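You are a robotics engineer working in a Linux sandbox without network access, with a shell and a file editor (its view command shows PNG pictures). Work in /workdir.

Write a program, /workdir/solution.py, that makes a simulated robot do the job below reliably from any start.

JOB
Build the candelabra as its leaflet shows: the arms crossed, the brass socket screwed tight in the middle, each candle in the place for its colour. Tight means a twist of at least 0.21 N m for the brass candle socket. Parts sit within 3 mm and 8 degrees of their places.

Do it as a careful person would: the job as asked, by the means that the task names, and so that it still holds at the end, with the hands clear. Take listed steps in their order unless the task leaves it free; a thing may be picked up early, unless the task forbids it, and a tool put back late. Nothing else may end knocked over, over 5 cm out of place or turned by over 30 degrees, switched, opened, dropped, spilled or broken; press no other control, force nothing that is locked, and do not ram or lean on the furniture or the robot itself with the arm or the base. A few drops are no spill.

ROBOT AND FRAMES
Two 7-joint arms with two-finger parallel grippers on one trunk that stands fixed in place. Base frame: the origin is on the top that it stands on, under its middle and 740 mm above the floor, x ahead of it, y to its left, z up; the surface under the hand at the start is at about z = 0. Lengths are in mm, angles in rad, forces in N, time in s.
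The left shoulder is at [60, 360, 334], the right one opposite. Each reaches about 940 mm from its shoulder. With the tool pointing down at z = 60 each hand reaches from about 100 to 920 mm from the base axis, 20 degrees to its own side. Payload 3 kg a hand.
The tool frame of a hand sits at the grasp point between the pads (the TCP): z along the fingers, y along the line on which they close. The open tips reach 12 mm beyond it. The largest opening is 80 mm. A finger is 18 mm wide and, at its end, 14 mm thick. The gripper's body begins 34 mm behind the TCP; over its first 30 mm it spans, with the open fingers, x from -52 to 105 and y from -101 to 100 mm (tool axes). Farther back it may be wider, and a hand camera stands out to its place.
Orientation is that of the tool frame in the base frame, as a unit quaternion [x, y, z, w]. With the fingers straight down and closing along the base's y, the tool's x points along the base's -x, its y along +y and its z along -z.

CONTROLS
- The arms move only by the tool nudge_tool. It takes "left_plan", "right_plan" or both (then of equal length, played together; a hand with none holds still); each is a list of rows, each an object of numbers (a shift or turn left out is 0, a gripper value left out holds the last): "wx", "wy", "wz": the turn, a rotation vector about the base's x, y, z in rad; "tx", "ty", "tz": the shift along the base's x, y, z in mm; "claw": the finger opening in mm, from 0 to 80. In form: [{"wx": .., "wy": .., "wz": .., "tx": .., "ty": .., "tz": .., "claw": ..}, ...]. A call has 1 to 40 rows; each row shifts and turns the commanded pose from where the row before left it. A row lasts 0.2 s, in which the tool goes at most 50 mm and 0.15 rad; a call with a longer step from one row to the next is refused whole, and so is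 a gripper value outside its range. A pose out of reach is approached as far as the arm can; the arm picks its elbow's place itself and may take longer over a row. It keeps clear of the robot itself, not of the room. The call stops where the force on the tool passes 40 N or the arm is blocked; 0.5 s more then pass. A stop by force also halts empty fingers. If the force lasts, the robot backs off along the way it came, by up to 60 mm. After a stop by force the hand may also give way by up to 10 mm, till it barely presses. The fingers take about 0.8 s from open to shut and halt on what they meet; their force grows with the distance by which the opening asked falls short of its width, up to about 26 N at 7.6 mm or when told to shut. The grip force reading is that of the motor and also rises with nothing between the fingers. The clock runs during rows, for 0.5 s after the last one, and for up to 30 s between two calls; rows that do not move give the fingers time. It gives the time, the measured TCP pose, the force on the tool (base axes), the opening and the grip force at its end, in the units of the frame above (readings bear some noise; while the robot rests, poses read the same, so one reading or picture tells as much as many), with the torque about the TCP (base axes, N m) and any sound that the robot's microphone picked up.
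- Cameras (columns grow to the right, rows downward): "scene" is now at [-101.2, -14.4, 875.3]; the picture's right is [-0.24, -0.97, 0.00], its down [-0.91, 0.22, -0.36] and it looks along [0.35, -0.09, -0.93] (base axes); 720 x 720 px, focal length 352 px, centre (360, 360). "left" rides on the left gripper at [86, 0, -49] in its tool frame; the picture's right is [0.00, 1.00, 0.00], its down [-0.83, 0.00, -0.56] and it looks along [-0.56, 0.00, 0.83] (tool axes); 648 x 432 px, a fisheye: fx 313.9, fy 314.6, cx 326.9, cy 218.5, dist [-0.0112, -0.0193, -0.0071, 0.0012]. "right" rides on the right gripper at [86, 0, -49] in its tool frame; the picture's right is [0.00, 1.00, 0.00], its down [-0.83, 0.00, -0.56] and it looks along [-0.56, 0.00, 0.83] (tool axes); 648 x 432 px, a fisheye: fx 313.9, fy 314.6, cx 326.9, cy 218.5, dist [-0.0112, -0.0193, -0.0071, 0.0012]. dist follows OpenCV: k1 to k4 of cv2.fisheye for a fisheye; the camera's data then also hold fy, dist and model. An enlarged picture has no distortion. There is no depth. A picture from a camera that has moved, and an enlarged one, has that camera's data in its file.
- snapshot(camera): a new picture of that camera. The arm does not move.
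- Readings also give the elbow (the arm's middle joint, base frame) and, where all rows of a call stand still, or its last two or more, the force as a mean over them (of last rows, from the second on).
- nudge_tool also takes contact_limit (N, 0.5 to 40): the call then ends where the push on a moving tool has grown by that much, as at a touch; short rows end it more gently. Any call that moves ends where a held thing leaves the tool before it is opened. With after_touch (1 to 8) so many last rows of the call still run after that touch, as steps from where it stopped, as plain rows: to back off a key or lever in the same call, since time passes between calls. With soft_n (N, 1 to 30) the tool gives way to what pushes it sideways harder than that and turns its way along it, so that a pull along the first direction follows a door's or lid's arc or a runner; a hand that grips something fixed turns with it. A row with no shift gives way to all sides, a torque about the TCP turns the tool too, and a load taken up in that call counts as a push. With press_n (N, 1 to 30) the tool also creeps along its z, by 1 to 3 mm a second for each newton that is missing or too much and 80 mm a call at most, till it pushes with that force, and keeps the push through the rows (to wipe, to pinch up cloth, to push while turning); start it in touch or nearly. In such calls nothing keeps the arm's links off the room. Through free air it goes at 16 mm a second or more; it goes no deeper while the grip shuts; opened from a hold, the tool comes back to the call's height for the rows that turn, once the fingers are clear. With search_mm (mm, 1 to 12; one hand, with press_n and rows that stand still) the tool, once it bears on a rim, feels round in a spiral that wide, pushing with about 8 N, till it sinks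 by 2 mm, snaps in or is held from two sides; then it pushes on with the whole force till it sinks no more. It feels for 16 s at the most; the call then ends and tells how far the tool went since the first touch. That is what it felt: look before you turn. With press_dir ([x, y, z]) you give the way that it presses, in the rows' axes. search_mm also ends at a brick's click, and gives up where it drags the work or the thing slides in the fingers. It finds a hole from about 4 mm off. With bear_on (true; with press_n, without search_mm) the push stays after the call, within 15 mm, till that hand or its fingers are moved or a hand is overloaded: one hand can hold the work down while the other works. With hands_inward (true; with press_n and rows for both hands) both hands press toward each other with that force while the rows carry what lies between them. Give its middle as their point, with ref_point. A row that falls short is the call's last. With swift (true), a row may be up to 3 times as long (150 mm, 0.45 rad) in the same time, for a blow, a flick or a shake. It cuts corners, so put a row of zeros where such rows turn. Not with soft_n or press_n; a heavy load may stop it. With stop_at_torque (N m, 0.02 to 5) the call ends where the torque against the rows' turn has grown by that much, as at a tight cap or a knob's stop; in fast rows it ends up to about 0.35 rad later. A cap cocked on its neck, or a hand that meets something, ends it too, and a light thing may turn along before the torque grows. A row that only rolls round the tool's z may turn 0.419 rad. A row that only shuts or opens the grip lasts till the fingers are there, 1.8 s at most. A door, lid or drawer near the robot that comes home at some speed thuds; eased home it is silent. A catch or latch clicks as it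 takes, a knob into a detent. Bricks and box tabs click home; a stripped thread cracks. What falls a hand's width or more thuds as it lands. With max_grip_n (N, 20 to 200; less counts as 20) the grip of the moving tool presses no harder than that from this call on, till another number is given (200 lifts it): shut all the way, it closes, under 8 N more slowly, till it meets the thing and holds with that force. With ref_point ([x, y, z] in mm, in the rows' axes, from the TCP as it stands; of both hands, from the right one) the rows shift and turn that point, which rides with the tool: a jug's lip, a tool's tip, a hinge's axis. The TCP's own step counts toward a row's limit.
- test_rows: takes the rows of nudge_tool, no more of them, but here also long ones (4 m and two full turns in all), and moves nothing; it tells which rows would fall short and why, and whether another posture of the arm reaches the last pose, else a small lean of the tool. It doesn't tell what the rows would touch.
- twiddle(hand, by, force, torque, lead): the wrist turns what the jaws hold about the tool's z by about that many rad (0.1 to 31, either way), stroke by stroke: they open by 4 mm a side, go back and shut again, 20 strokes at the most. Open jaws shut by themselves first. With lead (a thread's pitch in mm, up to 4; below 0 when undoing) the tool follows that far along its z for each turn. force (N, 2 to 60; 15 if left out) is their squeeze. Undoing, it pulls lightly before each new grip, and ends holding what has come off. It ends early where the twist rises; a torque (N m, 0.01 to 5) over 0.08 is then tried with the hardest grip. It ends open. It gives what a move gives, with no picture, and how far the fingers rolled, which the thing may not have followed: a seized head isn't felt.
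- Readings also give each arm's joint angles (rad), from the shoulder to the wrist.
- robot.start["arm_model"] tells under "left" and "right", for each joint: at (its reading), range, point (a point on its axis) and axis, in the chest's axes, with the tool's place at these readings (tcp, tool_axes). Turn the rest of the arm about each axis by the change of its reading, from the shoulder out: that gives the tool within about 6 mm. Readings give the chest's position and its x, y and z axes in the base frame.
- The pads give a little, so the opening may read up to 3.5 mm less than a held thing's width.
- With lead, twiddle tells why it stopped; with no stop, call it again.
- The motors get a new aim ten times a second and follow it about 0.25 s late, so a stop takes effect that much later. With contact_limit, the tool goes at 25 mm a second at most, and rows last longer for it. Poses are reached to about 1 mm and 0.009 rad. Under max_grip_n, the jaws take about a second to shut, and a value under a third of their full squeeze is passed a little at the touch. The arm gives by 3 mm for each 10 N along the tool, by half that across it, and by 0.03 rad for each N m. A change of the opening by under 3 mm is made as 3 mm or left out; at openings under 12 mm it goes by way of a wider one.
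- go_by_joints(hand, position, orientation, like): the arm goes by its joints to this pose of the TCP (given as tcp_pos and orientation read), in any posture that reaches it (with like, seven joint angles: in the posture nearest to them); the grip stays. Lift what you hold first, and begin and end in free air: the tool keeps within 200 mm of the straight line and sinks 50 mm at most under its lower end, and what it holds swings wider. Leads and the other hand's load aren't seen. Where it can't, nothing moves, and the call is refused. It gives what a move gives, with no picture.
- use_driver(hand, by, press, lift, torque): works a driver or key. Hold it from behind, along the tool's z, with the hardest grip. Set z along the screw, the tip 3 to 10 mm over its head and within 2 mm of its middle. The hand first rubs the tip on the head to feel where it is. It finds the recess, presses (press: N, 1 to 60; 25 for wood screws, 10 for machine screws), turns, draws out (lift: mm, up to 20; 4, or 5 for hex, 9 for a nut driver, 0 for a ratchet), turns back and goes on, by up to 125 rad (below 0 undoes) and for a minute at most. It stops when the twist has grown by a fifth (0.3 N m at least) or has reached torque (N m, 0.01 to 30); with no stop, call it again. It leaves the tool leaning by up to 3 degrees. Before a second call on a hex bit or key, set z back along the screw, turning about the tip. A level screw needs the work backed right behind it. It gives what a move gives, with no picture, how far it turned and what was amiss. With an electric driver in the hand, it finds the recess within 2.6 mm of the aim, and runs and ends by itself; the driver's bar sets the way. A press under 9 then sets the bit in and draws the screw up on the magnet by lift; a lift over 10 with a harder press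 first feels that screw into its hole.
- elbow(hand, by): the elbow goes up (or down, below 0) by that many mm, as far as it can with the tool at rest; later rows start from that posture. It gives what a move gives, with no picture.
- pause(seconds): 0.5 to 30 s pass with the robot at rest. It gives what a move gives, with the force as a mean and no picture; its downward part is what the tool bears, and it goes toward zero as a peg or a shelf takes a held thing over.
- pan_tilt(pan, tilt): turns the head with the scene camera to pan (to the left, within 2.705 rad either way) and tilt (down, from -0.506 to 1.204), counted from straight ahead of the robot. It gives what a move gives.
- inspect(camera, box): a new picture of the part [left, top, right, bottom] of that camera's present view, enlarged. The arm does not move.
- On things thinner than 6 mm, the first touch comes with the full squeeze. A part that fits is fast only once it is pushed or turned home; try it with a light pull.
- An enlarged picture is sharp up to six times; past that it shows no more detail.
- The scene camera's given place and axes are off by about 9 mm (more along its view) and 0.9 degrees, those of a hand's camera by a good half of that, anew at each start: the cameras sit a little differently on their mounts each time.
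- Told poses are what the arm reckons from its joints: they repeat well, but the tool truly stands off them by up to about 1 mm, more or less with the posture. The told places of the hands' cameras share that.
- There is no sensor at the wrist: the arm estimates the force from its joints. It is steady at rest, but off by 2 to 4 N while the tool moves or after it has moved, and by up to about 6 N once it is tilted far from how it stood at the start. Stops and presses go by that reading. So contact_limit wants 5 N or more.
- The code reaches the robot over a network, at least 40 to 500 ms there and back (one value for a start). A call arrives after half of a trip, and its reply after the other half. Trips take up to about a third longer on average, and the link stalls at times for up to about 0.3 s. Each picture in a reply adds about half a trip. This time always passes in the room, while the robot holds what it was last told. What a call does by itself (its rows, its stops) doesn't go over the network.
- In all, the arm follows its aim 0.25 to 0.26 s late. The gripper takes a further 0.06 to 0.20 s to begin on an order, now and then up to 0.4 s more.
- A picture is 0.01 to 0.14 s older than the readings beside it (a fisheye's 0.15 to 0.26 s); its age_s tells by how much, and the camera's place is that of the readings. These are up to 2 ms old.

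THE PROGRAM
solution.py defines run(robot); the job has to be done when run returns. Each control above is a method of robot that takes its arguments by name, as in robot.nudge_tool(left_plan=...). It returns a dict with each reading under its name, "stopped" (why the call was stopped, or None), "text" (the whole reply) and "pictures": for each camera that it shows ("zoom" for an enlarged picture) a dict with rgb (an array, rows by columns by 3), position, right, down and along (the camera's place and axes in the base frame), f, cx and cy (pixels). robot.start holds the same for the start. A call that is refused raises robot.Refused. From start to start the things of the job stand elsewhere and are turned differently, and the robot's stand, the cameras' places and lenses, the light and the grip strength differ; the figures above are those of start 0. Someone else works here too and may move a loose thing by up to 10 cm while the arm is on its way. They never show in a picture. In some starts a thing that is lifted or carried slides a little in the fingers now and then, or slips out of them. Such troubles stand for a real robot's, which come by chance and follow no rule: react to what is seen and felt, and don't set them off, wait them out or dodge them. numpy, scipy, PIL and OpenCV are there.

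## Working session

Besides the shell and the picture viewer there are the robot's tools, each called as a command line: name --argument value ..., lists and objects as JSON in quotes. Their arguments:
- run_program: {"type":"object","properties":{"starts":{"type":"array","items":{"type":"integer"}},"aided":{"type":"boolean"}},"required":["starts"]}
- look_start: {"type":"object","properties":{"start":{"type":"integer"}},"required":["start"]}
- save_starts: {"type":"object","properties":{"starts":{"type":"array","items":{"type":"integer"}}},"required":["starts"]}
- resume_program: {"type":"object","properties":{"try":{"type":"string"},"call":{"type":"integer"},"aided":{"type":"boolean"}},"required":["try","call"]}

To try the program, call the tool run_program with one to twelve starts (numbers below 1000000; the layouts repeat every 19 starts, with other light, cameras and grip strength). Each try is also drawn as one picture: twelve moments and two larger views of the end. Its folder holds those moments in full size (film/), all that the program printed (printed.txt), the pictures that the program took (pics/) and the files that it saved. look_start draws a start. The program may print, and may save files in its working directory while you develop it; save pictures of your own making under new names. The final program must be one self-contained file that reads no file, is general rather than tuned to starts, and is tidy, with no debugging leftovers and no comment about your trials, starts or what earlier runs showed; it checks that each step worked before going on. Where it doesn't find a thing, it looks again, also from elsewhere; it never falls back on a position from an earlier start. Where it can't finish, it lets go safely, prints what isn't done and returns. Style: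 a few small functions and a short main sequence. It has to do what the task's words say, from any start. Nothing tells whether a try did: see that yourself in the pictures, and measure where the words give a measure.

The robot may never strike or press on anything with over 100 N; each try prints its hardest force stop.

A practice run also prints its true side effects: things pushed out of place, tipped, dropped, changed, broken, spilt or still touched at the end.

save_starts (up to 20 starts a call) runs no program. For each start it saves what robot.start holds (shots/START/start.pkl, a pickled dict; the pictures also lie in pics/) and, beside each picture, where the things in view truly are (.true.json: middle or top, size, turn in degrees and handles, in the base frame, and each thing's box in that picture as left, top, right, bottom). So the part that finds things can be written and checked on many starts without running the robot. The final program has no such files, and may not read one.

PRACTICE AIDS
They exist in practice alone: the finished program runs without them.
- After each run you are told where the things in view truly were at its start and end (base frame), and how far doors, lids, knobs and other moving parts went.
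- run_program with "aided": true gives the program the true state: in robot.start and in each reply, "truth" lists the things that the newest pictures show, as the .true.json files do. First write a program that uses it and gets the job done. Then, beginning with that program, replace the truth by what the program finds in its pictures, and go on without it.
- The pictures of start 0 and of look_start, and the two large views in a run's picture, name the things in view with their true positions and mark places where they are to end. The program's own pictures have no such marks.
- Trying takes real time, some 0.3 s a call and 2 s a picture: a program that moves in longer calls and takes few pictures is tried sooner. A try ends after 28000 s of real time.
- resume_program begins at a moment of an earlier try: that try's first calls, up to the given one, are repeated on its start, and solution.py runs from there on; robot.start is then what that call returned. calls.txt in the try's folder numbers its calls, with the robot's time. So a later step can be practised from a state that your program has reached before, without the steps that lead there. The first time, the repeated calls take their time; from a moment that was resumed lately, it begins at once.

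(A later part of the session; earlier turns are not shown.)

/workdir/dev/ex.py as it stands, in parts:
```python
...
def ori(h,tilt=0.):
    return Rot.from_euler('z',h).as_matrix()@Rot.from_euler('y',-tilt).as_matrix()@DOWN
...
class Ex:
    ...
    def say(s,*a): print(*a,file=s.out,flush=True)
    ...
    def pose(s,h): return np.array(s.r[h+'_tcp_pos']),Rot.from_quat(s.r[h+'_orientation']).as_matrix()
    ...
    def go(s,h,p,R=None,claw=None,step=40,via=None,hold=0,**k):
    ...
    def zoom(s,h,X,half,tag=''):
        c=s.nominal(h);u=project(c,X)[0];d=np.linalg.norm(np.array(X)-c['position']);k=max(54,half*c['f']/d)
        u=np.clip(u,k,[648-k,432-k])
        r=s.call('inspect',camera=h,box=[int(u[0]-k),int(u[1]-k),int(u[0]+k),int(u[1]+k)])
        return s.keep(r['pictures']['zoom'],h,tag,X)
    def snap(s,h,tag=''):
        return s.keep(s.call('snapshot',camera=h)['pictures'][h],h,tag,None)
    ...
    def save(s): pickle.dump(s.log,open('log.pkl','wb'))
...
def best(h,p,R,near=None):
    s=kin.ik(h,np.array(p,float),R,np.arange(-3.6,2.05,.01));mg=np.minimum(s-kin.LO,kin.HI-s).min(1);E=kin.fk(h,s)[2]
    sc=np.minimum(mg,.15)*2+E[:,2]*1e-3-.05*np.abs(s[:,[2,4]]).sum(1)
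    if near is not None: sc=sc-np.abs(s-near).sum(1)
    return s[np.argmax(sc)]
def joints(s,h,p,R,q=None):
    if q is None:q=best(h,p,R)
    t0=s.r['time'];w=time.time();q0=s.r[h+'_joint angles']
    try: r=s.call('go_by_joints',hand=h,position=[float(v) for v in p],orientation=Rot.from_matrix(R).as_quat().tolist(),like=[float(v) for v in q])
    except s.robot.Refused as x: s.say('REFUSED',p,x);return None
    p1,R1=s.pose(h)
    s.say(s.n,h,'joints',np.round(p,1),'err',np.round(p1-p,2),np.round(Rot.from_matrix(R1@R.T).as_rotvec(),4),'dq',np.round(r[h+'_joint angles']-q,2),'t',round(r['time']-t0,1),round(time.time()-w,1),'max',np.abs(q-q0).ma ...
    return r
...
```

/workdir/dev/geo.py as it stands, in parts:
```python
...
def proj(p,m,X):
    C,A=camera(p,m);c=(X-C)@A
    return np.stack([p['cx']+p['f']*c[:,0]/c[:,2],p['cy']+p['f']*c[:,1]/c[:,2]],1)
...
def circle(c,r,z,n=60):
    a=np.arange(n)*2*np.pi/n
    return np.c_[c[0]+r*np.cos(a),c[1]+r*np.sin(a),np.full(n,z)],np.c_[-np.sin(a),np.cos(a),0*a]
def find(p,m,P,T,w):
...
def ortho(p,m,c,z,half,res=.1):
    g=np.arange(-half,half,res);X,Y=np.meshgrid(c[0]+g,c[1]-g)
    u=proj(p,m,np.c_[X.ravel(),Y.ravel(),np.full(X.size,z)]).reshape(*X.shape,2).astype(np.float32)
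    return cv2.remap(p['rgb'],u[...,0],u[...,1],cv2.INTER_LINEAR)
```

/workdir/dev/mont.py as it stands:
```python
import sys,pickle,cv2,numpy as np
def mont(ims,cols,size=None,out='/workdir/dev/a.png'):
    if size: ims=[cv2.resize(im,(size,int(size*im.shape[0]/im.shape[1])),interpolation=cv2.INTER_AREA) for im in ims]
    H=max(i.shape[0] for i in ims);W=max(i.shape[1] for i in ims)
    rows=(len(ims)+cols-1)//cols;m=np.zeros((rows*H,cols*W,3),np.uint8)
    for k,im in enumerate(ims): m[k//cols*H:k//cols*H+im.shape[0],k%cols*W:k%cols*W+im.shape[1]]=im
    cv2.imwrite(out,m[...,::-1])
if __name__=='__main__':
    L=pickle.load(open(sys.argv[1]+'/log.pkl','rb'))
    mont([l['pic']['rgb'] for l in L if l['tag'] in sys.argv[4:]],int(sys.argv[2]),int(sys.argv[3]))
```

```bash
cd /workdir; d=$(ls -d runs/*_start0|tail -1); cut -c1-260 $d/log.txt; python3 dev/mont.py $d 3 520 hand scene
```

```text
1 right go [ 592 -301  400] err [-0.2 -0.4 -0.2] [ 0.    -0.002  0.   ] F [1.2, -0.3, 1.4] gap 79.9 0.1 q [0.075, -0.08, 0.033, 1.988, 0.003, 1.234, 0.108]
2 right joints [ 400 -560  300] err [ 0.9  0.5 -0.3] [-0.0039  0.001   0.0047] dq [ 0.01  0.   -0.01  0.   -0.01 -0.    0.01] t 2.5 1.3 max 0.61 None []
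3 left joints [ 179. -148.  120.] err [-0.2  0.1 -0.4] [ 0.0031 -0.0025  0.0002] dq [-0.    0.   -0.   -0.   -0.01  0.    0.01] t 2.5 1.3 max 1.09 None []
4 left go [ 179. -148.   60.] err [ 0.3 -0.7  0.1] [-0.0044  0.0009  0.003 ] F [1.1, 0.8, 1.2] gap 79.9 0.0 q [1.328, 0.429, 0.01, 2.307, -0.007, 0.403, -0.003]
step [0.3, 0, 0] [0. 0. 0.] abs [ 0.2 -0.3  0.1] cam [160.1 -63.8 109.6] [ 0.1249 -0.5517 -0.8247] [1.3, 0.6, 1.4]
step [0.3, 0, 0] [0. 0. 0.] abs [ 0.2 -0.3  0.1] cam [160.1 -63.8 109.6] [ 0.1249 -0.5517 -0.8247] [1.3, 0.6, 1.4]
step [0.3, 0, 0] [ 1.  -0.4  0. ] abs [ 1.2 -0.7  0.1] cam [161.  -64.1 109.7] [ 0.1248 -0.5516 -0.8247] [0.6, 0.8, 1.1]
step [-0.3, 0, 0] [0.  0.1 0. ] abs [ 1.2 -0.6  0.1] cam [160.9 -64.1 109.8] [ 0.1248 -0.5516 -0.8247] [0.6, 0.8, 1.1]
step [-0.3, 0, 0] [-0.8  0.1  0. ] abs [ 0.4 -0.5  0.1] cam [159.9 -64.  110. ] [ 0.1247 -0.5517 -0.8247] [1.2, 0.1, 0.9]
step [-0.3, 0, 0] [ 0.   0.  -0.1] abs [ 0.4 -0.5  0. ] cam [159.9 -64.  109.9] [ 0.1247 -0.5516 -0.8247] [1.2, 0.1, 1.0]
step [0, 0.5, 0] [0.1 1.2 0. ] abs [0.5 0.7 0. ] cam [160.1 -62.8 109.6] [ 0.1248 -0.5516 -0.8247] [1.5, 0.1, 0.6]
step [0, 0.5, 0] [-0.1 -0.1  0. ] abs [0.4 0.6 0. ] cam [160.1 -62.8 109.6] [ 0.1248 -0.5516 -0.8247] [1.5, 0.1, 0.7]
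step [0, -0.5, 0] [0.1 0.1 0. ] abs [0.5 0.7 0. ] cam [160.1 -62.8 109.6] [ 0.1248 -0.5516 -0.8247] [1.4, 0.1, 0.6]
step [0, -0.5, 0] [-0.3 -1.1  0.2] abs [ 0.2 -0.4  0.2] cam [160.  -63.8 109.8] [ 0.1245 -0.5519 -0.8245] [1.5, 0.8, 0.1]
step [0, 0, 0] [0.  0.1 0. ] abs [ 0.2 -0.3  0.2] cam [160.1 -63.8 109.8] [ 0.1246 -0.5519 -0.8245] [1.4, 0.9, 0.1]
step [0, 0, 0] [0. 0. 0.] abs [ 0.2 -0.3  0.2] cam [160.1 -63.8 109.8] [ 0.1246 -0.5519 -0.8245] [1.3, 0.9, 0.1]
step [1, 0, 0] [ 1.2  0.6 -0.2] abs [1.4 0.3 0. ] cam [160.8 -63.2 109.6] [ 0.1248 -0.5517 -0.8247] [1.4, 0.9, -0.2]
step [-1, 0, 0] [-1.3 -0.8  0.2] abs [ 0.1 -0.5  0.2] cam [160.  -64.2 109.8] [ 0.1247 -0.5517 -0.8246] [2.3, 1.7, -0.2]
step [10, 0, 0] [10.   0.3 -0.4] abs [10.1 -0.2 -0.2] cam [169.7 -63.7 109.6] [ 0.1246 -0.5514 -0.8249] [1.2, 1.5, 0.0]
step [-10, 0, 0] [-9.8  0.1  0.1] abs [ 0.3 -0.1 -0.1] cam [159.7 -63.6 109.6] [ 0.125  -0.552  -0.8245] [2.1, 1.6, -1.4]
step [0, 10, 0] [-0.3 10.5  0.8] abs [ 0.  10.4  0.7] cam [159.6 -53.1 110.2] [ 0.1246 -0.5516 -0.8247] [1.9, -0.6, -1.3]
step [0, -10, 0] [  0.3 -10.2  -0.1] abs [0.3 0.2 0.6] cam [159.9 -63.5 110.1] [ 0.1248 -0.5512 -0.8249] [1.3, 2.1, -0.9]
step [0, 0, 20] [-0.2  0.  19.9] abs [ 0.1  0.2 20.5] cam [160.1 -63.5 130.1] [ 0.1247 -0.5518 -0.8246] [1.9, 1.1, -1.4]
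step [0, 0, -20] [  0.3  -0.2 -20.3] abs [0.4 0.  0.2] cam [160.1 -63.2 110. ] [ 0.1247 -0.5516 -0.8247] [1.0, 0.5, -1.1]
step [0, 0, -30] [  0.1   0.  -29.5] abs [  0.5   0.  -29.3] cam [160.2 -63.7  80.4] [ 0.1251 -0.5516 -0.8246] [2.1, 0.1, -0.9]
step [0, 0, 30] [-0.7  0.4 29.3] abs [-0.2  0.4  0. ] cam [159.4 -63.2 109.9] [ 0.1247 -0.5523 -0.8243] [3.5, -2.7, -0.2]
53 left go [ 179. -148.   60.] err [ 0.3 -0.3  0.4] [ 0.0006 -0.004  -0.0047] F [0.8, -1.1, 0.5] gap 79.9 0.0 q [1.021, 0.449, 0.284, 2.299, -0.305, 0.428, -1.295]
55 left go [ 179. -148.   60.] err [ 0.1  0.5 -0.3] [0.0007 0.0027 0.0039] F [1.8, 0.4, 0.6] gap 79.9 0.1 q [1.161, 0.435, 0.161, 2.307, -0.161, 0.408, -0.642]
57 left go [ 179. -148.   60.] err [-0.6  0.9  0. ] [-0.0025 -0.0013 -0.003 ] F [1.2, 0.0, 0.7] gap 79.9 0.0 q [1.494, 0.431, -0.134, 2.311, 0.143, 0.405, 0.634]
59 left go [ 179. -148.   60.] err [ 0.1 -0.8 -0.4] [0.0018 0.0021 0.0002] F [1.7, -1.2, -0.7] gap 79.9 0.0 q [1.639, 0.45, -0.265, 2.297, 0.283, 0.426, 1.292]
61 left go [ 179. -148.   60.] err [0.6 0.1 0. ] [ 0.0006 -0.0056  0.0002] F [1.5, 1.0, -0.7] gap 79.9 0.2 q [1.325, 0.429, 0.012, 2.307, -0.028, 0.407, 0.014]
63 left joints [300 100 250] err [-0.2  0.2 -0.3] [-0.0028 -0.     -0.0036] dq [-0.01 -0.    0.01  0.    0.01 -0.   -0.01] t 2.3 1.1 max 0.92 None []
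REFUSED [  86. -488.  100.] it found no way there; nothing moved
REFUSED [ 220. -441.  100.] it found no way there; nothing moved
64 right joints [ 400 -100  200] err [ 0.8  0.1 -0.2] [-0.004  0.002 -0.002] dq [-0.07  0.    0.07 -0.    0.01  0.   -0.01] t 3.4 1.5 max 1.15 None []
65 left joints [400 200 150] err [0.3 0.5 0. ] [ 0.0008  0.0051 -0.0003] dq [ 0.03  0.   -0.03 -0.   -0.    0.    0.01] t 3.6 1.9 max 1.91 None []
67 right go [ 400 -100  200] err [-0.8 -0.4 -0.1] [0.     0.0028 0.0036] F [-0.4, 0.2, 1.7] gap 79.9 0.1 q [0.675, -0.14, -0.023, 2.616, -0.003, 0.665, -0.92]
69 right go [ 400 -100  200] err [-0.7 -0.2  0.4] [0.     0.0028 0.0036] F [0.1, 0.4, 2.2] gap 20.2 0.2 q [0.675, -0.14, -0.023, 2.616, -0.003, 0.667, -0.918]
```

View /workdir/dev/a.png

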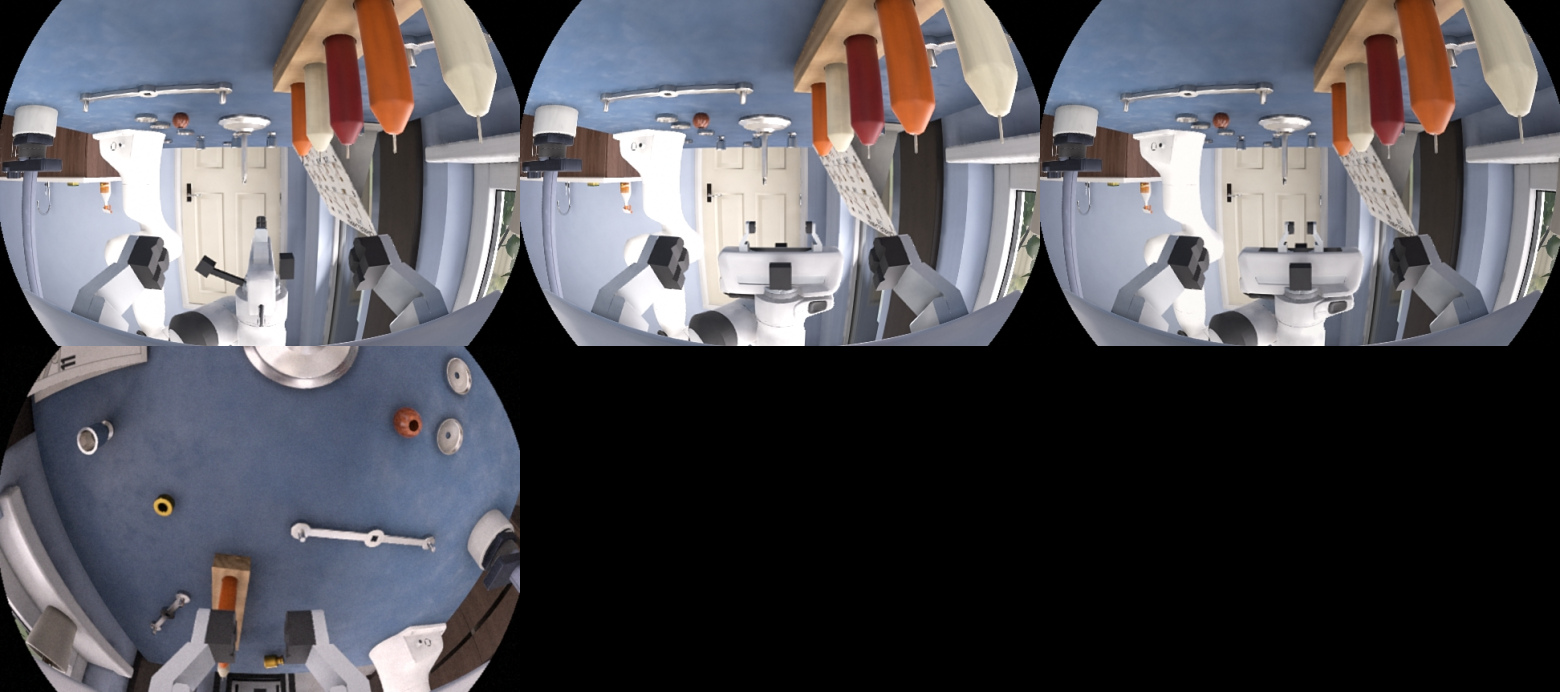

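```bash
cd /workdir; cat > dev/rep.py <<'E'
import sys;sys.path.insert(0,'dev')
from geo import *
np.set_printoptions(suppress=True,precision=2,linewidth=160)
L=pickle.load(open('runs/005_start0/log.pkl','rb'));m=np.load('dev/m1.npy')
def pts(x):
    c=[circle(x,r,z+x[2],48) for r,z in[(23.13,9),(21.75,9),(4.56,2.95)]]
    return np.vstack([a for a,b in c]),np.vstack([b for a,b in c])
for l in L:
    if l['tag'] not in('rep','rot'):continue
    p=l['pic'];x=np.array([179.1,-148,0])
    for w in(8,5,3,2):
        u,n,ok=find(p,m,*pts(x),w)
        r=least_squares(lambda x:((proj(p,m,pts(x)[0])-u)*n).sum(1)[ok],x,loss='cauchy',f_scale=w/5);x=r.x
    pos=np.array(l['r']['left_tcp_pos']);A=np.stack([p['right'],p['down'],p['along']],1)
    C,d=p['position'],x+[0,0,9]-p['position'];x2=C+d*(9-C[2])/d[2]
    print(l['tag'],x,x2[:2],np.median(abs(r.fun)).round(2),'tcp',pos,'cam-in-tool',(p['position']-pos)@A,p['age_s'])
E
python3 dev/rep.py
```

```text
rep [ 179.23 -148.53   -0.57] [ 179.12 -148.05] 0.28 tcp [ 179.3 -148.7   60.1] cam-in-tool [  0.06 -43.66 -89.79] 0.243
rep [ 179.61 -148.03    0.14] [ 179.63 -148.14] 0.18 tcp [ 179.3 -148.7   60.1] cam-in-tool [  0.11 -43.8  -89.9 ] 0.223
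rep [ 178.94 -147.84    0.18] [ 178.98 -147.98] 0.16 tcp [ 179.2 -148.3   60.1] cam-in-tool [  0.12 -43.37 -89.77] 0.233
rep [ 178.97 -147.79    0.11] [ 178.99 -147.88] 0.24 tcp [ 179.2 -148.3   60.1] cam-in-tool [  0.14 -43.45 -89.83] 0.241
rep [ 178.96 -147.76    0.14] [ 178.99 -147.88] 0.27 tcp [ 179.2 -148.3   60.1] cam-in-tool [  0.14 -43.45 -89.83] 0.25
rep [ 178.75 -147.71    0.28] [ 178.8  -147.94] 0.27 tcp [ 180.2 -148.7   60.1] cam-in-tool [  0.06 -43.49 -89.97] 0.225
rep [ 178.88 -147.7     0.28] [ 178.93 -147.94] 0.42 tcp [ 180.2 -148.6   60.1] cam-in-tool [ -0.05 -43.37 -90.01] 0.244
rep [ 179.02 -147.87    0.34] [ 179.08 -148.15] 0.26 tcp [ 179.4 -148.5   60.1] cam-in-tool [ -0.26 -43.29 -90.2 ] 0.229
rep [ 178.87 -147.75    0.55] [ 178.97 -148.2 ] 0.36 tcp [ 179.4 -148.5   60. ] cam-in-tool [ -0.26 -43.3  -90.19] 0.237
rep [ 178.92 -147.49    0.56] [ 179.02 -147.97] 0.31 tcp [ 179.5 -147.3   60. ] cam-in-tool [ -0.17 -43.46 -89.94] 0.246
rep [ 179.53 -148.47    0.6 ] [ 179.65 -148.98] 0.16 tcp [ 179.4 -147.4   60. ] cam-in-tool [ -0.05 -43.52 -89.98] 0.231
rep [ 179.55 -148.41    0.72] [ 179.69 -149.03] 0.16 tcp [ 179.5 -147.3   60. ] cam-in-tool [ -0.17 -43.46 -89.94] 0.24
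rep [ 178.81 -147.55    0.52] [ 178.91 -147.99] 0.17 tcp [ 179.2 -148.4   60.2] cam-in-tool [  0.03 -43.47 -89.98] 0.225
rep [ 178.89 -147.63    0.58] [ 179.   -148.12] 0.2 tcp [ 179.2 -148.3   60.2] cam-in-tool [  0.12 -43.36 -89.91] 0.233
rep [ 178.83 -147.56    0.65] [ 178.96 -148.11] 0.24 tcp [ 179.2 -148.3   60.2] cam-in-tool [  0.12 -43.36 -89.91] 0.252
rep [ 178.89 -147.53    0.5 ] [ 178.98 -147.95] 0.12 tcp [ 180.4 -147.7   60. ] cam-in-tool [ -0.34 -43.48 -89.97] 0.227
rep [ 178.96 -148.14    0.11] [ 178.98 -148.23] 0.34 tcp [ 179.1 -148.5   60.2] cam-in-tool [  0.09 -43.22 -89.79] 0.236
rep [ 179.36 -148.51    0.79] [ 179.43 -149.18] 0.16 tcp [ 189.1 -148.2   59.8] cam-in-tool [ -0.15 -43.37 -90.09] 0.234
rep [ 178.83 -147.53    0.55] [ 178.94 -148.  ] 0.18 tcp [ 179.3 -148.1   59.9] cam-in-tool [ -0.35 -43.4  -90.07] 0.253
rep [ 178.98 -147.55    0.35] [ 179.05 -147.88] 0.12 tcp [ 179.  -137.6   60.7] cam-in-tool [ -0.17 -43.51 -89.85] 0.228
rep [ 179.41 -148.47    0.67] [ 179.54 -149.04] 0.16 tcp [ 179.3 -147.8   60.6] cam-in-tool [ -0.19 -43.38 -89.72] 0.236
rep [ 179.15 -148.05    0.19] [ 179.18 -148.18] 0.15 tcp [ 179.1 -147.8   80.5] cam-in-tool [  0.17 -43.2  -89.79] 0.235
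rep [ 178.89 -147.37    0.73] [ 179.02 -147.98] 0.27 tcp [ 179.4 -148.    60.2] cam-in-tool [  0.02 -43.57 -90.25] 0.253
rep [ 179.19 -147.95    0.66] [ 179.37 -148.74] 0.24 tcp [ 179.5 -148.    30.7] cam-in-tool [ -0.08 -43.2  -89.9 ] 0.228
rep [ 179.04 -147.86    0.77] [ 179.19 -148.51] 0.42 tcp [ 178.8 -147.6   60. ] cam-in-tool [ -0.21 -43.13 -90.17] 0.237
rot [ 179.22 -147.92    0.48] [ 178.83 -148.03] 0.29 tcp [ 179.3 -148.3   60.4] cam-in-tool [ -0.54 -43.04 -89.79] 0.252
rot [ 178.83 -148.33   -0.52] [ 179.05 -147.95] 0.19 tcp [ 179.1 -147.5   59.7] cam-in-tool [ -0.53 -43.13 -90.12] 0.249
rot [ 179.94 -147.81    0.36] [ 180.2  -147.99] 0.13 tcp [ 178.4 -147.1   60. ] cam-in-tool [  0.42 -43.53 -89.62] 0.238
rot [ 178.75 -148.22    0.22] [ 178.94 -148.19] 0.33 tcp [ 179.1 -148.8   59.6] cam-in-tool [  0.6  -43.17 -89.73] 0.238
rot [ 178.85 -147.61    0.3 ] [ 178.9  -147.86] 0.18 tcp [ 179.6 -147.9   60. ] cam-in-tool [ -0.45 -43.36 -89.72] 0.227
```

```bash
cd /workdir; cat >> dev/rep.py <<'E'
    print('      ',p['f'],p['cx'],p['cy'],proj(p,m,np.array([x+[0,0,9]]))[0],l['r']['left_joint angles'])
E
python3 dev/rep.py | head -44 | sed 's/cam-in-tool.*//' | paste - - | cut -c1-220; cat runs/005_start0/calls.txt | head -14
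```

```text
rep [ 179.23 -148.53   -0.57] [ 179.12 -148.05] 0.28 tcp [ 179.3 -148.7   60.1] 	       1378.7 328.2 196.3 [305.48 276.95] [1.328, 0.429, 0.01, 2.307, -0.007, 0.403, -0.003]
rep [ 179.61 -148.03    0.14] [ 179.63 -148.14] 0.18 tcp [ 179.3 -148.7   60.1] 	       1378.7 328.2 196.3 [309.75 279.5 ] [1.328, 0.429, 0.01, 2.307, -0.007, 0.403, -0.003]
rep [ 178.94 -147.84    0.18] [ 178.98 -147.98] 0.16 tcp [ 179.2 -148.3   60.1] 	       1378.7 328.2 194.2 [303.42 273.62] [1.328, 0.428, 0.01, 2.309, -0.007, 0.401, -0.002]
rep [ 178.97 -147.79    0.11] [ 178.99 -147.88] 0.24 tcp [ 179.2 -148.3   60.1] 	       1378.7 328.2 194.2 [303.57 273.65] [1.328, 0.428, 0.01, 2.309, -0.007, 0.401, -0.002]
rep [ 178.96 -147.76    0.14] [ 178.99 -147.88] 0.27 tcp [ 179.2 -148.3   60.1] 	       1378.7 328.2 194.2 [303.6  273.63] [1.328, 0.428, 0.01, 2.309, -0.007, 0.401, -0.002]
rep [ 178.75 -147.71    0.28] [ 178.8  -147.94] 0.27 tcp [ 180.2 -148.7   60.1] 	       1380.0 337.7 198.7 [302.6 273.6] [1.326, 0.429, 0.01, 2.307, -0.007, 0.401, -0.003]
rep [ 178.88 -147.7     0.28] [ 178.93 -147.94] 0.42 tcp [ 180.2 -148.6   60.1] 	       1380.0 337.7 198.7 [304.97 273.4 ] [1.326, 0.429, 0.01, 2.307, -0.007, 0.401, -0.003]
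rep [ 179.02 -147.87    0.34] [ 179.08 -148.15] 0.26 tcp [ 179.4 -148.5   60.1] 	       1378.7 328.2 194.2 [306.56 272.08] [1.328, 0.428, 0.01, 2.309, -0.007, 0.401, -0.002]
rep [ 178.87 -147.75    0.55] [ 178.97 -148.2 ] 0.36 tcp [ 179.4 -148.5   60. ] 	       1378.7 328.2 194.2 [305.24 272.91] [1.328, 0.428, 0.01, 2.309, -0.007, 0.401, -0.002]
rep [ 178.92 -147.49    0.56] [ 179.02 -147.97] 0.31 tcp [ 179.5 -147.3   60. ] 	       1376.1 333.1 184.6 [306.57 272.46] [1.328, 0.426, 0.01, 2.313, -0.007, 0.4, -0.003]
rep [ 179.53 -148.47    0.6 ] [ 179.65 -148.98] 0.16 tcp [ 179.4 -147.4   60. ] 	       1386.7 330.7 183.5 [308.13 281.2 ] [1.328, 0.426, 0.01, 2.313, -0.007, 0.4, -0.003]
rep [ 179.55 -148.41    0.72] [ 179.69 -149.03] 0.16 tcp [ 179.5 -147.3   60. ] 	       1376.1 333.1 184.6 [310.95 281.89] [1.328, 0.426, 0.01, 2.313, -0.007, 0.4, -0.003]
rep [ 178.81 -147.55    0.52] [ 178.91 -147.99] 0.17 tcp [ 179.2 -148.4   60.2] 	       1378.7 328.2 194.2 [304.03 272.67] [1.328, 0.428, 0.01, 2.309, -0.007, 0.401, -0.002]
rep [ 178.89 -147.63    0.58] [ 179.   -148.12] 0.2 tcp [ 179.2 -148.3   60.2] 	       1378.7 328.2 194.2 [303.47 273.54] [1.328, 0.428, 0.01, 2.309, -0.007, 0.401, -0.002]
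rep [ 178.83 -147.56    0.65] [ 178.96 -148.11] 0.24 tcp [ 179.2 -148.3   60.2] 	       1378.7 328.2 194.2 [303.06 273.35] [1.328, 0.428, 0.01, 2.309, -0.007, 0.401, -0.002]
rep [ 178.89 -147.53    0.5 ] [ 178.98 -147.95] 0.12 tcp [ 180.4 -147.7   60. ] 	       1377.4 342.6 189.0 [309.39 272.13] [1.326, 0.428, 0.01, 2.311, -0.007, 0.4, -0.005]
rep [ 178.96 -148.14    0.11] [ 178.98 -148.23] 0.34 tcp [ 179.1 -148.5   60.2] 	       1378.7 323.2 194.2 [299.88 272.11] [1.328, 0.428, 0.01, 2.309, -0.009, 0.401, -0.002]
rep [ 179.36 -148.51    0.79] [ 179.43 -149.18] 0.16 tcp [ 189.1 -148.2   59.8] 	       1361.9 434.9 210.0 [315.87 283.29] [1.309, 0.433, 0.01, 2.3, -0.007, 0.405, -0.021]
rep [ 178.83 -147.53    0.55] [ 178.94 -148.  ] 0.18 tcp [ 179.3 -148.1   59.9] 	       1378.7 328.2 189.2 [306.25 270.97] [1.326, 0.428, 0.012, 2.309, -0.01, 0.4, 0.0]
rep [ 178.98 -147.55    0.35] [ 179.05 -147.88] 0.12 tcp [ 179.  -137.6   60.7] 	       1437.5 351.1 102.3 [308.8  267.88] [1.319, 0.407, 0.014, 2.346, -0.01, 0.384, -0.003]
rep [ 179.41 -148.47    0.67] [ 179.54 -149.04] 0.16 tcp [ 179.3 -147.8   60.6] 	       1389.3 330.7 190.7 [310.27 280.96] [1.323, 0.426, 0.016, 2.311, -0.012, 0.401, 0.0]
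rep [ 179.15 -148.05    0.19] [ 179.18 -148.18] 0.15 tcp [ 179.1 -147.8   80.5] 	       1583.4 325.9 315.7 [302.71 280.78] [1.319, 0.375, 0.019, 2.32, -0.014, 0.443, 0.002]
1 1.2 s nudge_tool
2 3.7 s go_by_joints
3 6.2 s go_by_joints
4 7.2 s nudge_tool
5 7.3 s inspect
6 7.3 s inspect
7 8.9 s pause
8 9.0 s inspect
9 10.0 s nudge_tool
10 10.0 s inspect
11 11.0 s nudge_tool
12 11.1 s inspect
13 12.1 s nudge_tool
14 12.1 s inspect
```

```bash
cd /workdir; cat > dev/rep2.py <<'E'
import sys;sys.path.insert(0,'dev')
from geo import *
np.set_printoptions(suppress=True,precision=2,linewidth=160)
L=pickle.load(open('runs/005_start0/log.pkl','rb'));m=np.load('dev/m1.npy')
for l in L:
    if l['tag'] not in('rep','rot'):continue
    p=l['pic'];o=ortho(p,m,[179,-148],2.95,10,.05)[...,0].astype(float)
    w=np.clip((200-o)/40,0,1);Y,X=np.mgrid[:400,:400];w*=np.hypot(X-200,Y-200)<140
    print(l['tag'],np.array([(w*X).sum(),-(w*Y).sum()])/w.sum()*.05+[-10,10],np.sqrt(w.sum()/np.pi).round()*.05,l['r']['left_tcp_pos'])
E
python3 dev/rep2.py
```

```text
rep [ 0.33 -0.14] 6.2 [179.3, -148.7, 60.1]
rep [0.45 0.11] 5.2 [179.3, -148.7, 60.1]
rep [ 0.18 -0.02] 6.550000000000001 [179.2, -148.3, 60.1]
rep [ 0.27 -0.08] 6.25 [179.2, -148.3, 60.1]
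rep [ 0.58 -0.35] 5.45 [179.2, -148.3, 60.1]
rep [ 0.45 -0.3 ] 5.6000000000000005 [180.2, -148.7, 60.1]
rep [ 0.42 -0.31] 5.75 [180.2, -148.6, 60.1]
rep [ 0.19 -0.11] 6.45 [179.4, -148.5, 60.1]
rep [ 0.24 -0.17] 6.25 [179.4, -148.5, 60.0]
rep [ 0.21 -0.11] 6.3500000000000005 [179.5, -147.3, 60.0]
rep [0.06 0.01] 6.9 [179.4, -147.4, 60.0]
rep [ 0.17 -0.06] 6.4 [179.5, -147.3, 60.0]
rep [ 0.14 -0.03] 6.550000000000001 [179.2, -148.4, 60.2]
rep [ 0.41 -0.27] 5.9 [179.2, -148.3, 60.2]
rep [ 0.37 -0.23] 5.95 [179.2, -148.3, 60.2]
rep [ 0.23 -0.36] 5.75 [180.4, -147.7, 60.0]
rep [ 0.54 -0.57] 5.5 [179.1, -148.5, 60.2]
rep [-0. -0.] 7.0 [189.1, -148.2, 59.8]
rep [ 0.26 -0.37] 5.75 [179.3, -148.1, 59.9]
rep [0.05 0.  ] 6.7 [179.0, -137.6, 60.7]
rep [ 0.21 -0.15] 6.050000000000001 [179.3, -147.8, 60.6]
rep [ 0.47 -0.22] 5.95 [179.1, -147.8, 80.5]
rep [ 0.1  -0.03] 6.7 [179.4, -148.0, 60.2]
rep [-0.  0.] 7.0 [179.5, -148.0, 30.7]
rep [ 0.3  -0.28] 6.2 [178.8, -147.6, 60.0]
rot [ 0.17 -0.14] 6.65 [179.3, -148.3, 60.4]
rot [-0.46 -1.52] 4.800000000000001 [179.1, -147.5, 59.7]
rot [1.16 0.03] 4.6000000000000005 [178.4, -147.1, 60.0]
rot [0.98 0.76] 4.6000000000000005 [179.1, -148.8, 59.6]
rot [ 0.12 -0.12] 6.300000000000001 [179.6, -147.9, 60.0]
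```

```bash
cd /workdir; cat > dev/rep2.py <<'E'
import sys;sys.path.insert(0,'dev')
from geo import *
from mont import mont
L=pickle.load(open('runs/005_start0/log.pkl','rb'));m=np.load('dev/m1.npy')
ims=[]
for l in [L[i] for i in (0,1,2,9,10,11,12,17,26,27)]:
    p=l['pic'];o=ortho(p,m,[179,-148],9,26,52/300).copy();cv2.circle(o,(150,150),int(23.1*300/52),(255,0,0));ims.append(o)
mont(ims,5)
E
python3 dev/rep2.py
```

```text
(no output)
```

View /workdir/dev/a.png

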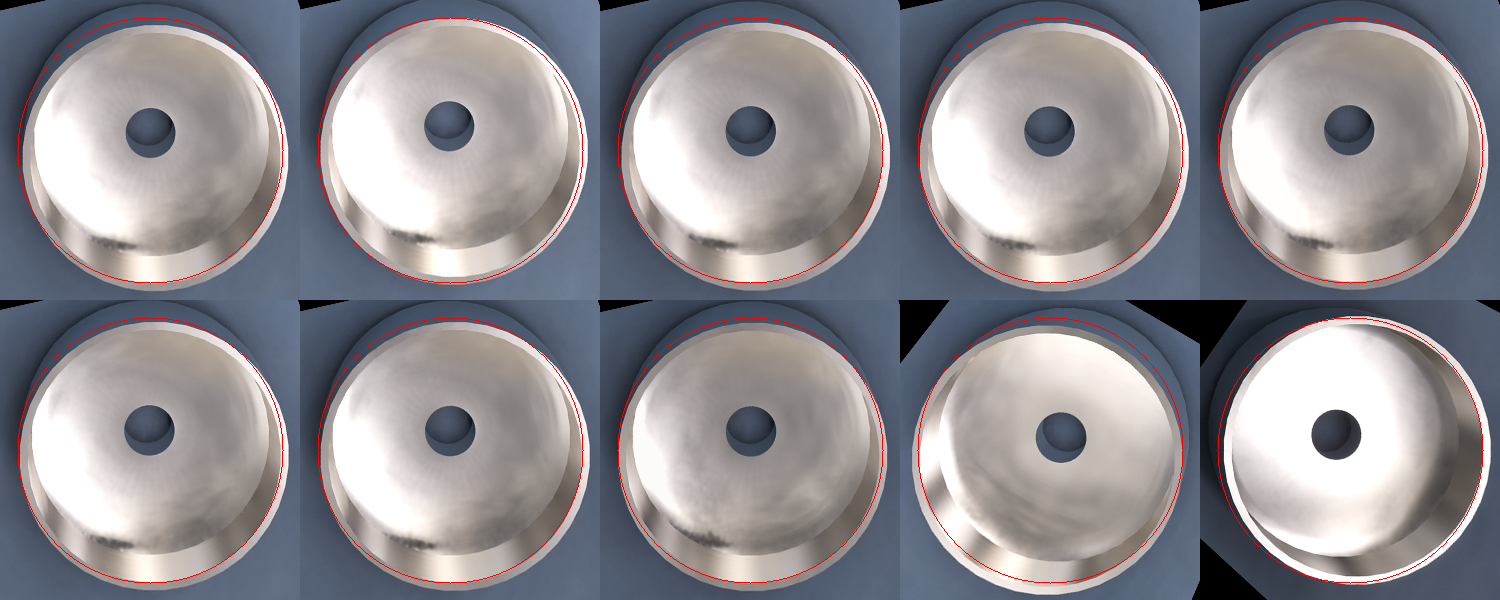

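```bash
cd /workdir; cat > solution.py <<'E'
import sys; sys.path.insert(0,'/workdir/dev')
from ex import *
np.set_printoptions(suppress=True,precision=2,linewidth=200)
def run(robot):
    e=Ex(robot)
    e.go('right',[592,-301,400])
    for X in ([220,-441,20],[86,-488,5]):
        a=np.arctan2(X[1]+360,X[0]-60)
        for z in (80,140):
          for dh in (0,1.,1.57,2.2,3.14,-2.2,-1.57,-1):
            gate=np.array([60+340*np.cos(min(a,-.7)),-360+340*np.sin(min(a,-.7)),120])
            if np.linalg.norm(e.pose('right')[0]-gate)>5:
                if e.pose('right')[0][2]>300: e.joints('right',gate+[0,0,150],ori(a))
                if e.joints('right',gate,ori(a)) is None: e.save();return
            p=np.array([X[0],X[1],z],float);R=ori(a+dh)
            p0,R0=e.pose('right');w=Rot.from_matrix(R@R0.T).as_rotvec()
            t=robot.test_rows(right_plan=[dict(zip(('tx','ty','tz','wx','wy','wz'),map(float,np.r_[p-p0,w])))])
            try:q=best('right',p,R)
            except Exception: q=None
            e.say('--',X,z,dh,q,t['text'][-130:])
            if q is None: continue
            if e.joints('right',p,R,q) is None: continue
            e.say(e.r['right_joint angles'])
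            e.zoom('right',X,40,'near');e.snap('scene','scene')
            e.go('right',[p[0],p[1],58],R,hold=2)
            e.go('right',p,R)
    e.save()
E
```

```text
(no output)
```

run_program --starts '[0]'

```text
start 0: the program ran to its end; ended at 96 s after 108 calls; force stops 0; side effects: none; picture: runs/006_start0/film.png
truly, at the start (base frame, mm): candelabra foot middle [365.0, -228.0, 67.0], turned -72.0 degrees; long wooden bead middle [294.0, 277.0, 17.0], turned -40.0 degrees; long candle arm middle [254.0, 0.0, 13.0], turned -6.0 degrees; round wooden bead middle [251.0, -154.0, 13.0], turned 72.0 degrees; short candle arm middle [567.0, 180.0, 13.0], turned -128.0 degrees; brass collar middle [514.0, -45.0, 6.0], turned -167.0 degrees; drip pan middle [179.0, -148.0, 5.0], turned 23.0 degrees; drip pan middle [204.0, -335.0, 5.0], turned 81.0 degrees; silver candle socket middle [576.0, -143.0, 20.0], turned 11.0 degrees; drip pan middle [285.0, -600.0, 5.0], turned 72.0 degrees; silver candle socket middle [429.0, -392.0, 20.0], turned -42.0 degrees; silver candle socket middle [331.0, -403.0, 20.0], turned 121.0 degrees; drip pan middle [177.0, -228.0, 5.0], turned -89.0 degrees; red dinner candle middle [452.0, 149.0, 50.0], turned -97.0 degrees; cream dinner candle middle [464.0, 240.0, 50.0], turned -97.0 degrees; cream dinner candle middle [446.0, 104.0, 50.0], turned -97.0 degrees
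truly, at the end (base frame, mm): candelabra foot middle [365.0, -228.0, 67.0], turned -72.0 degrees; long wooden bead middle [294.0, 277.0, 17.0], turned -40.0 degrees; long candle arm middle [254.0, 0.0, 13.0], turned -6.0 degrees; round wooden bead middle [251.0, -154.0, 13.0], turned 72.0 degrees; short candle arm middle [567.0, 180.0, 13.0], turned -128.0 degrees; brass collar middle [514.0, -45.0, 6.0], turned -167.0 degrees; drip pan middle [179.0, -148.0, 5.0], turned 23.0 degrees; drip pan middle [204.0, -335.0, 5.0], turned 81.0 degrees; silver candle socket middle [576.0, -143.0, 20.0], turned 11.0 degrees; drip pan middle [285.0, -600.0, 5.0], turned 72.0 degrees; silver candle socket middle [429.0, -392.0, 20.0], turned -42.0 degrees; drip pan middle [86.0, -488.0, 5.0], turned 18.0 degrees; silver candle socket middle [331.0, -403.0, 20.0], turned 121.0 degrees; drip pan middle [177.0, -228.0, 5.0], turned -89.0 degrees; silver candle socket middle [148.0, -494.0, 20.0], turned 14.0 degrees; red dinner candle middle [452.0, 149.0, 50.0], turned -97.0 degrees
```

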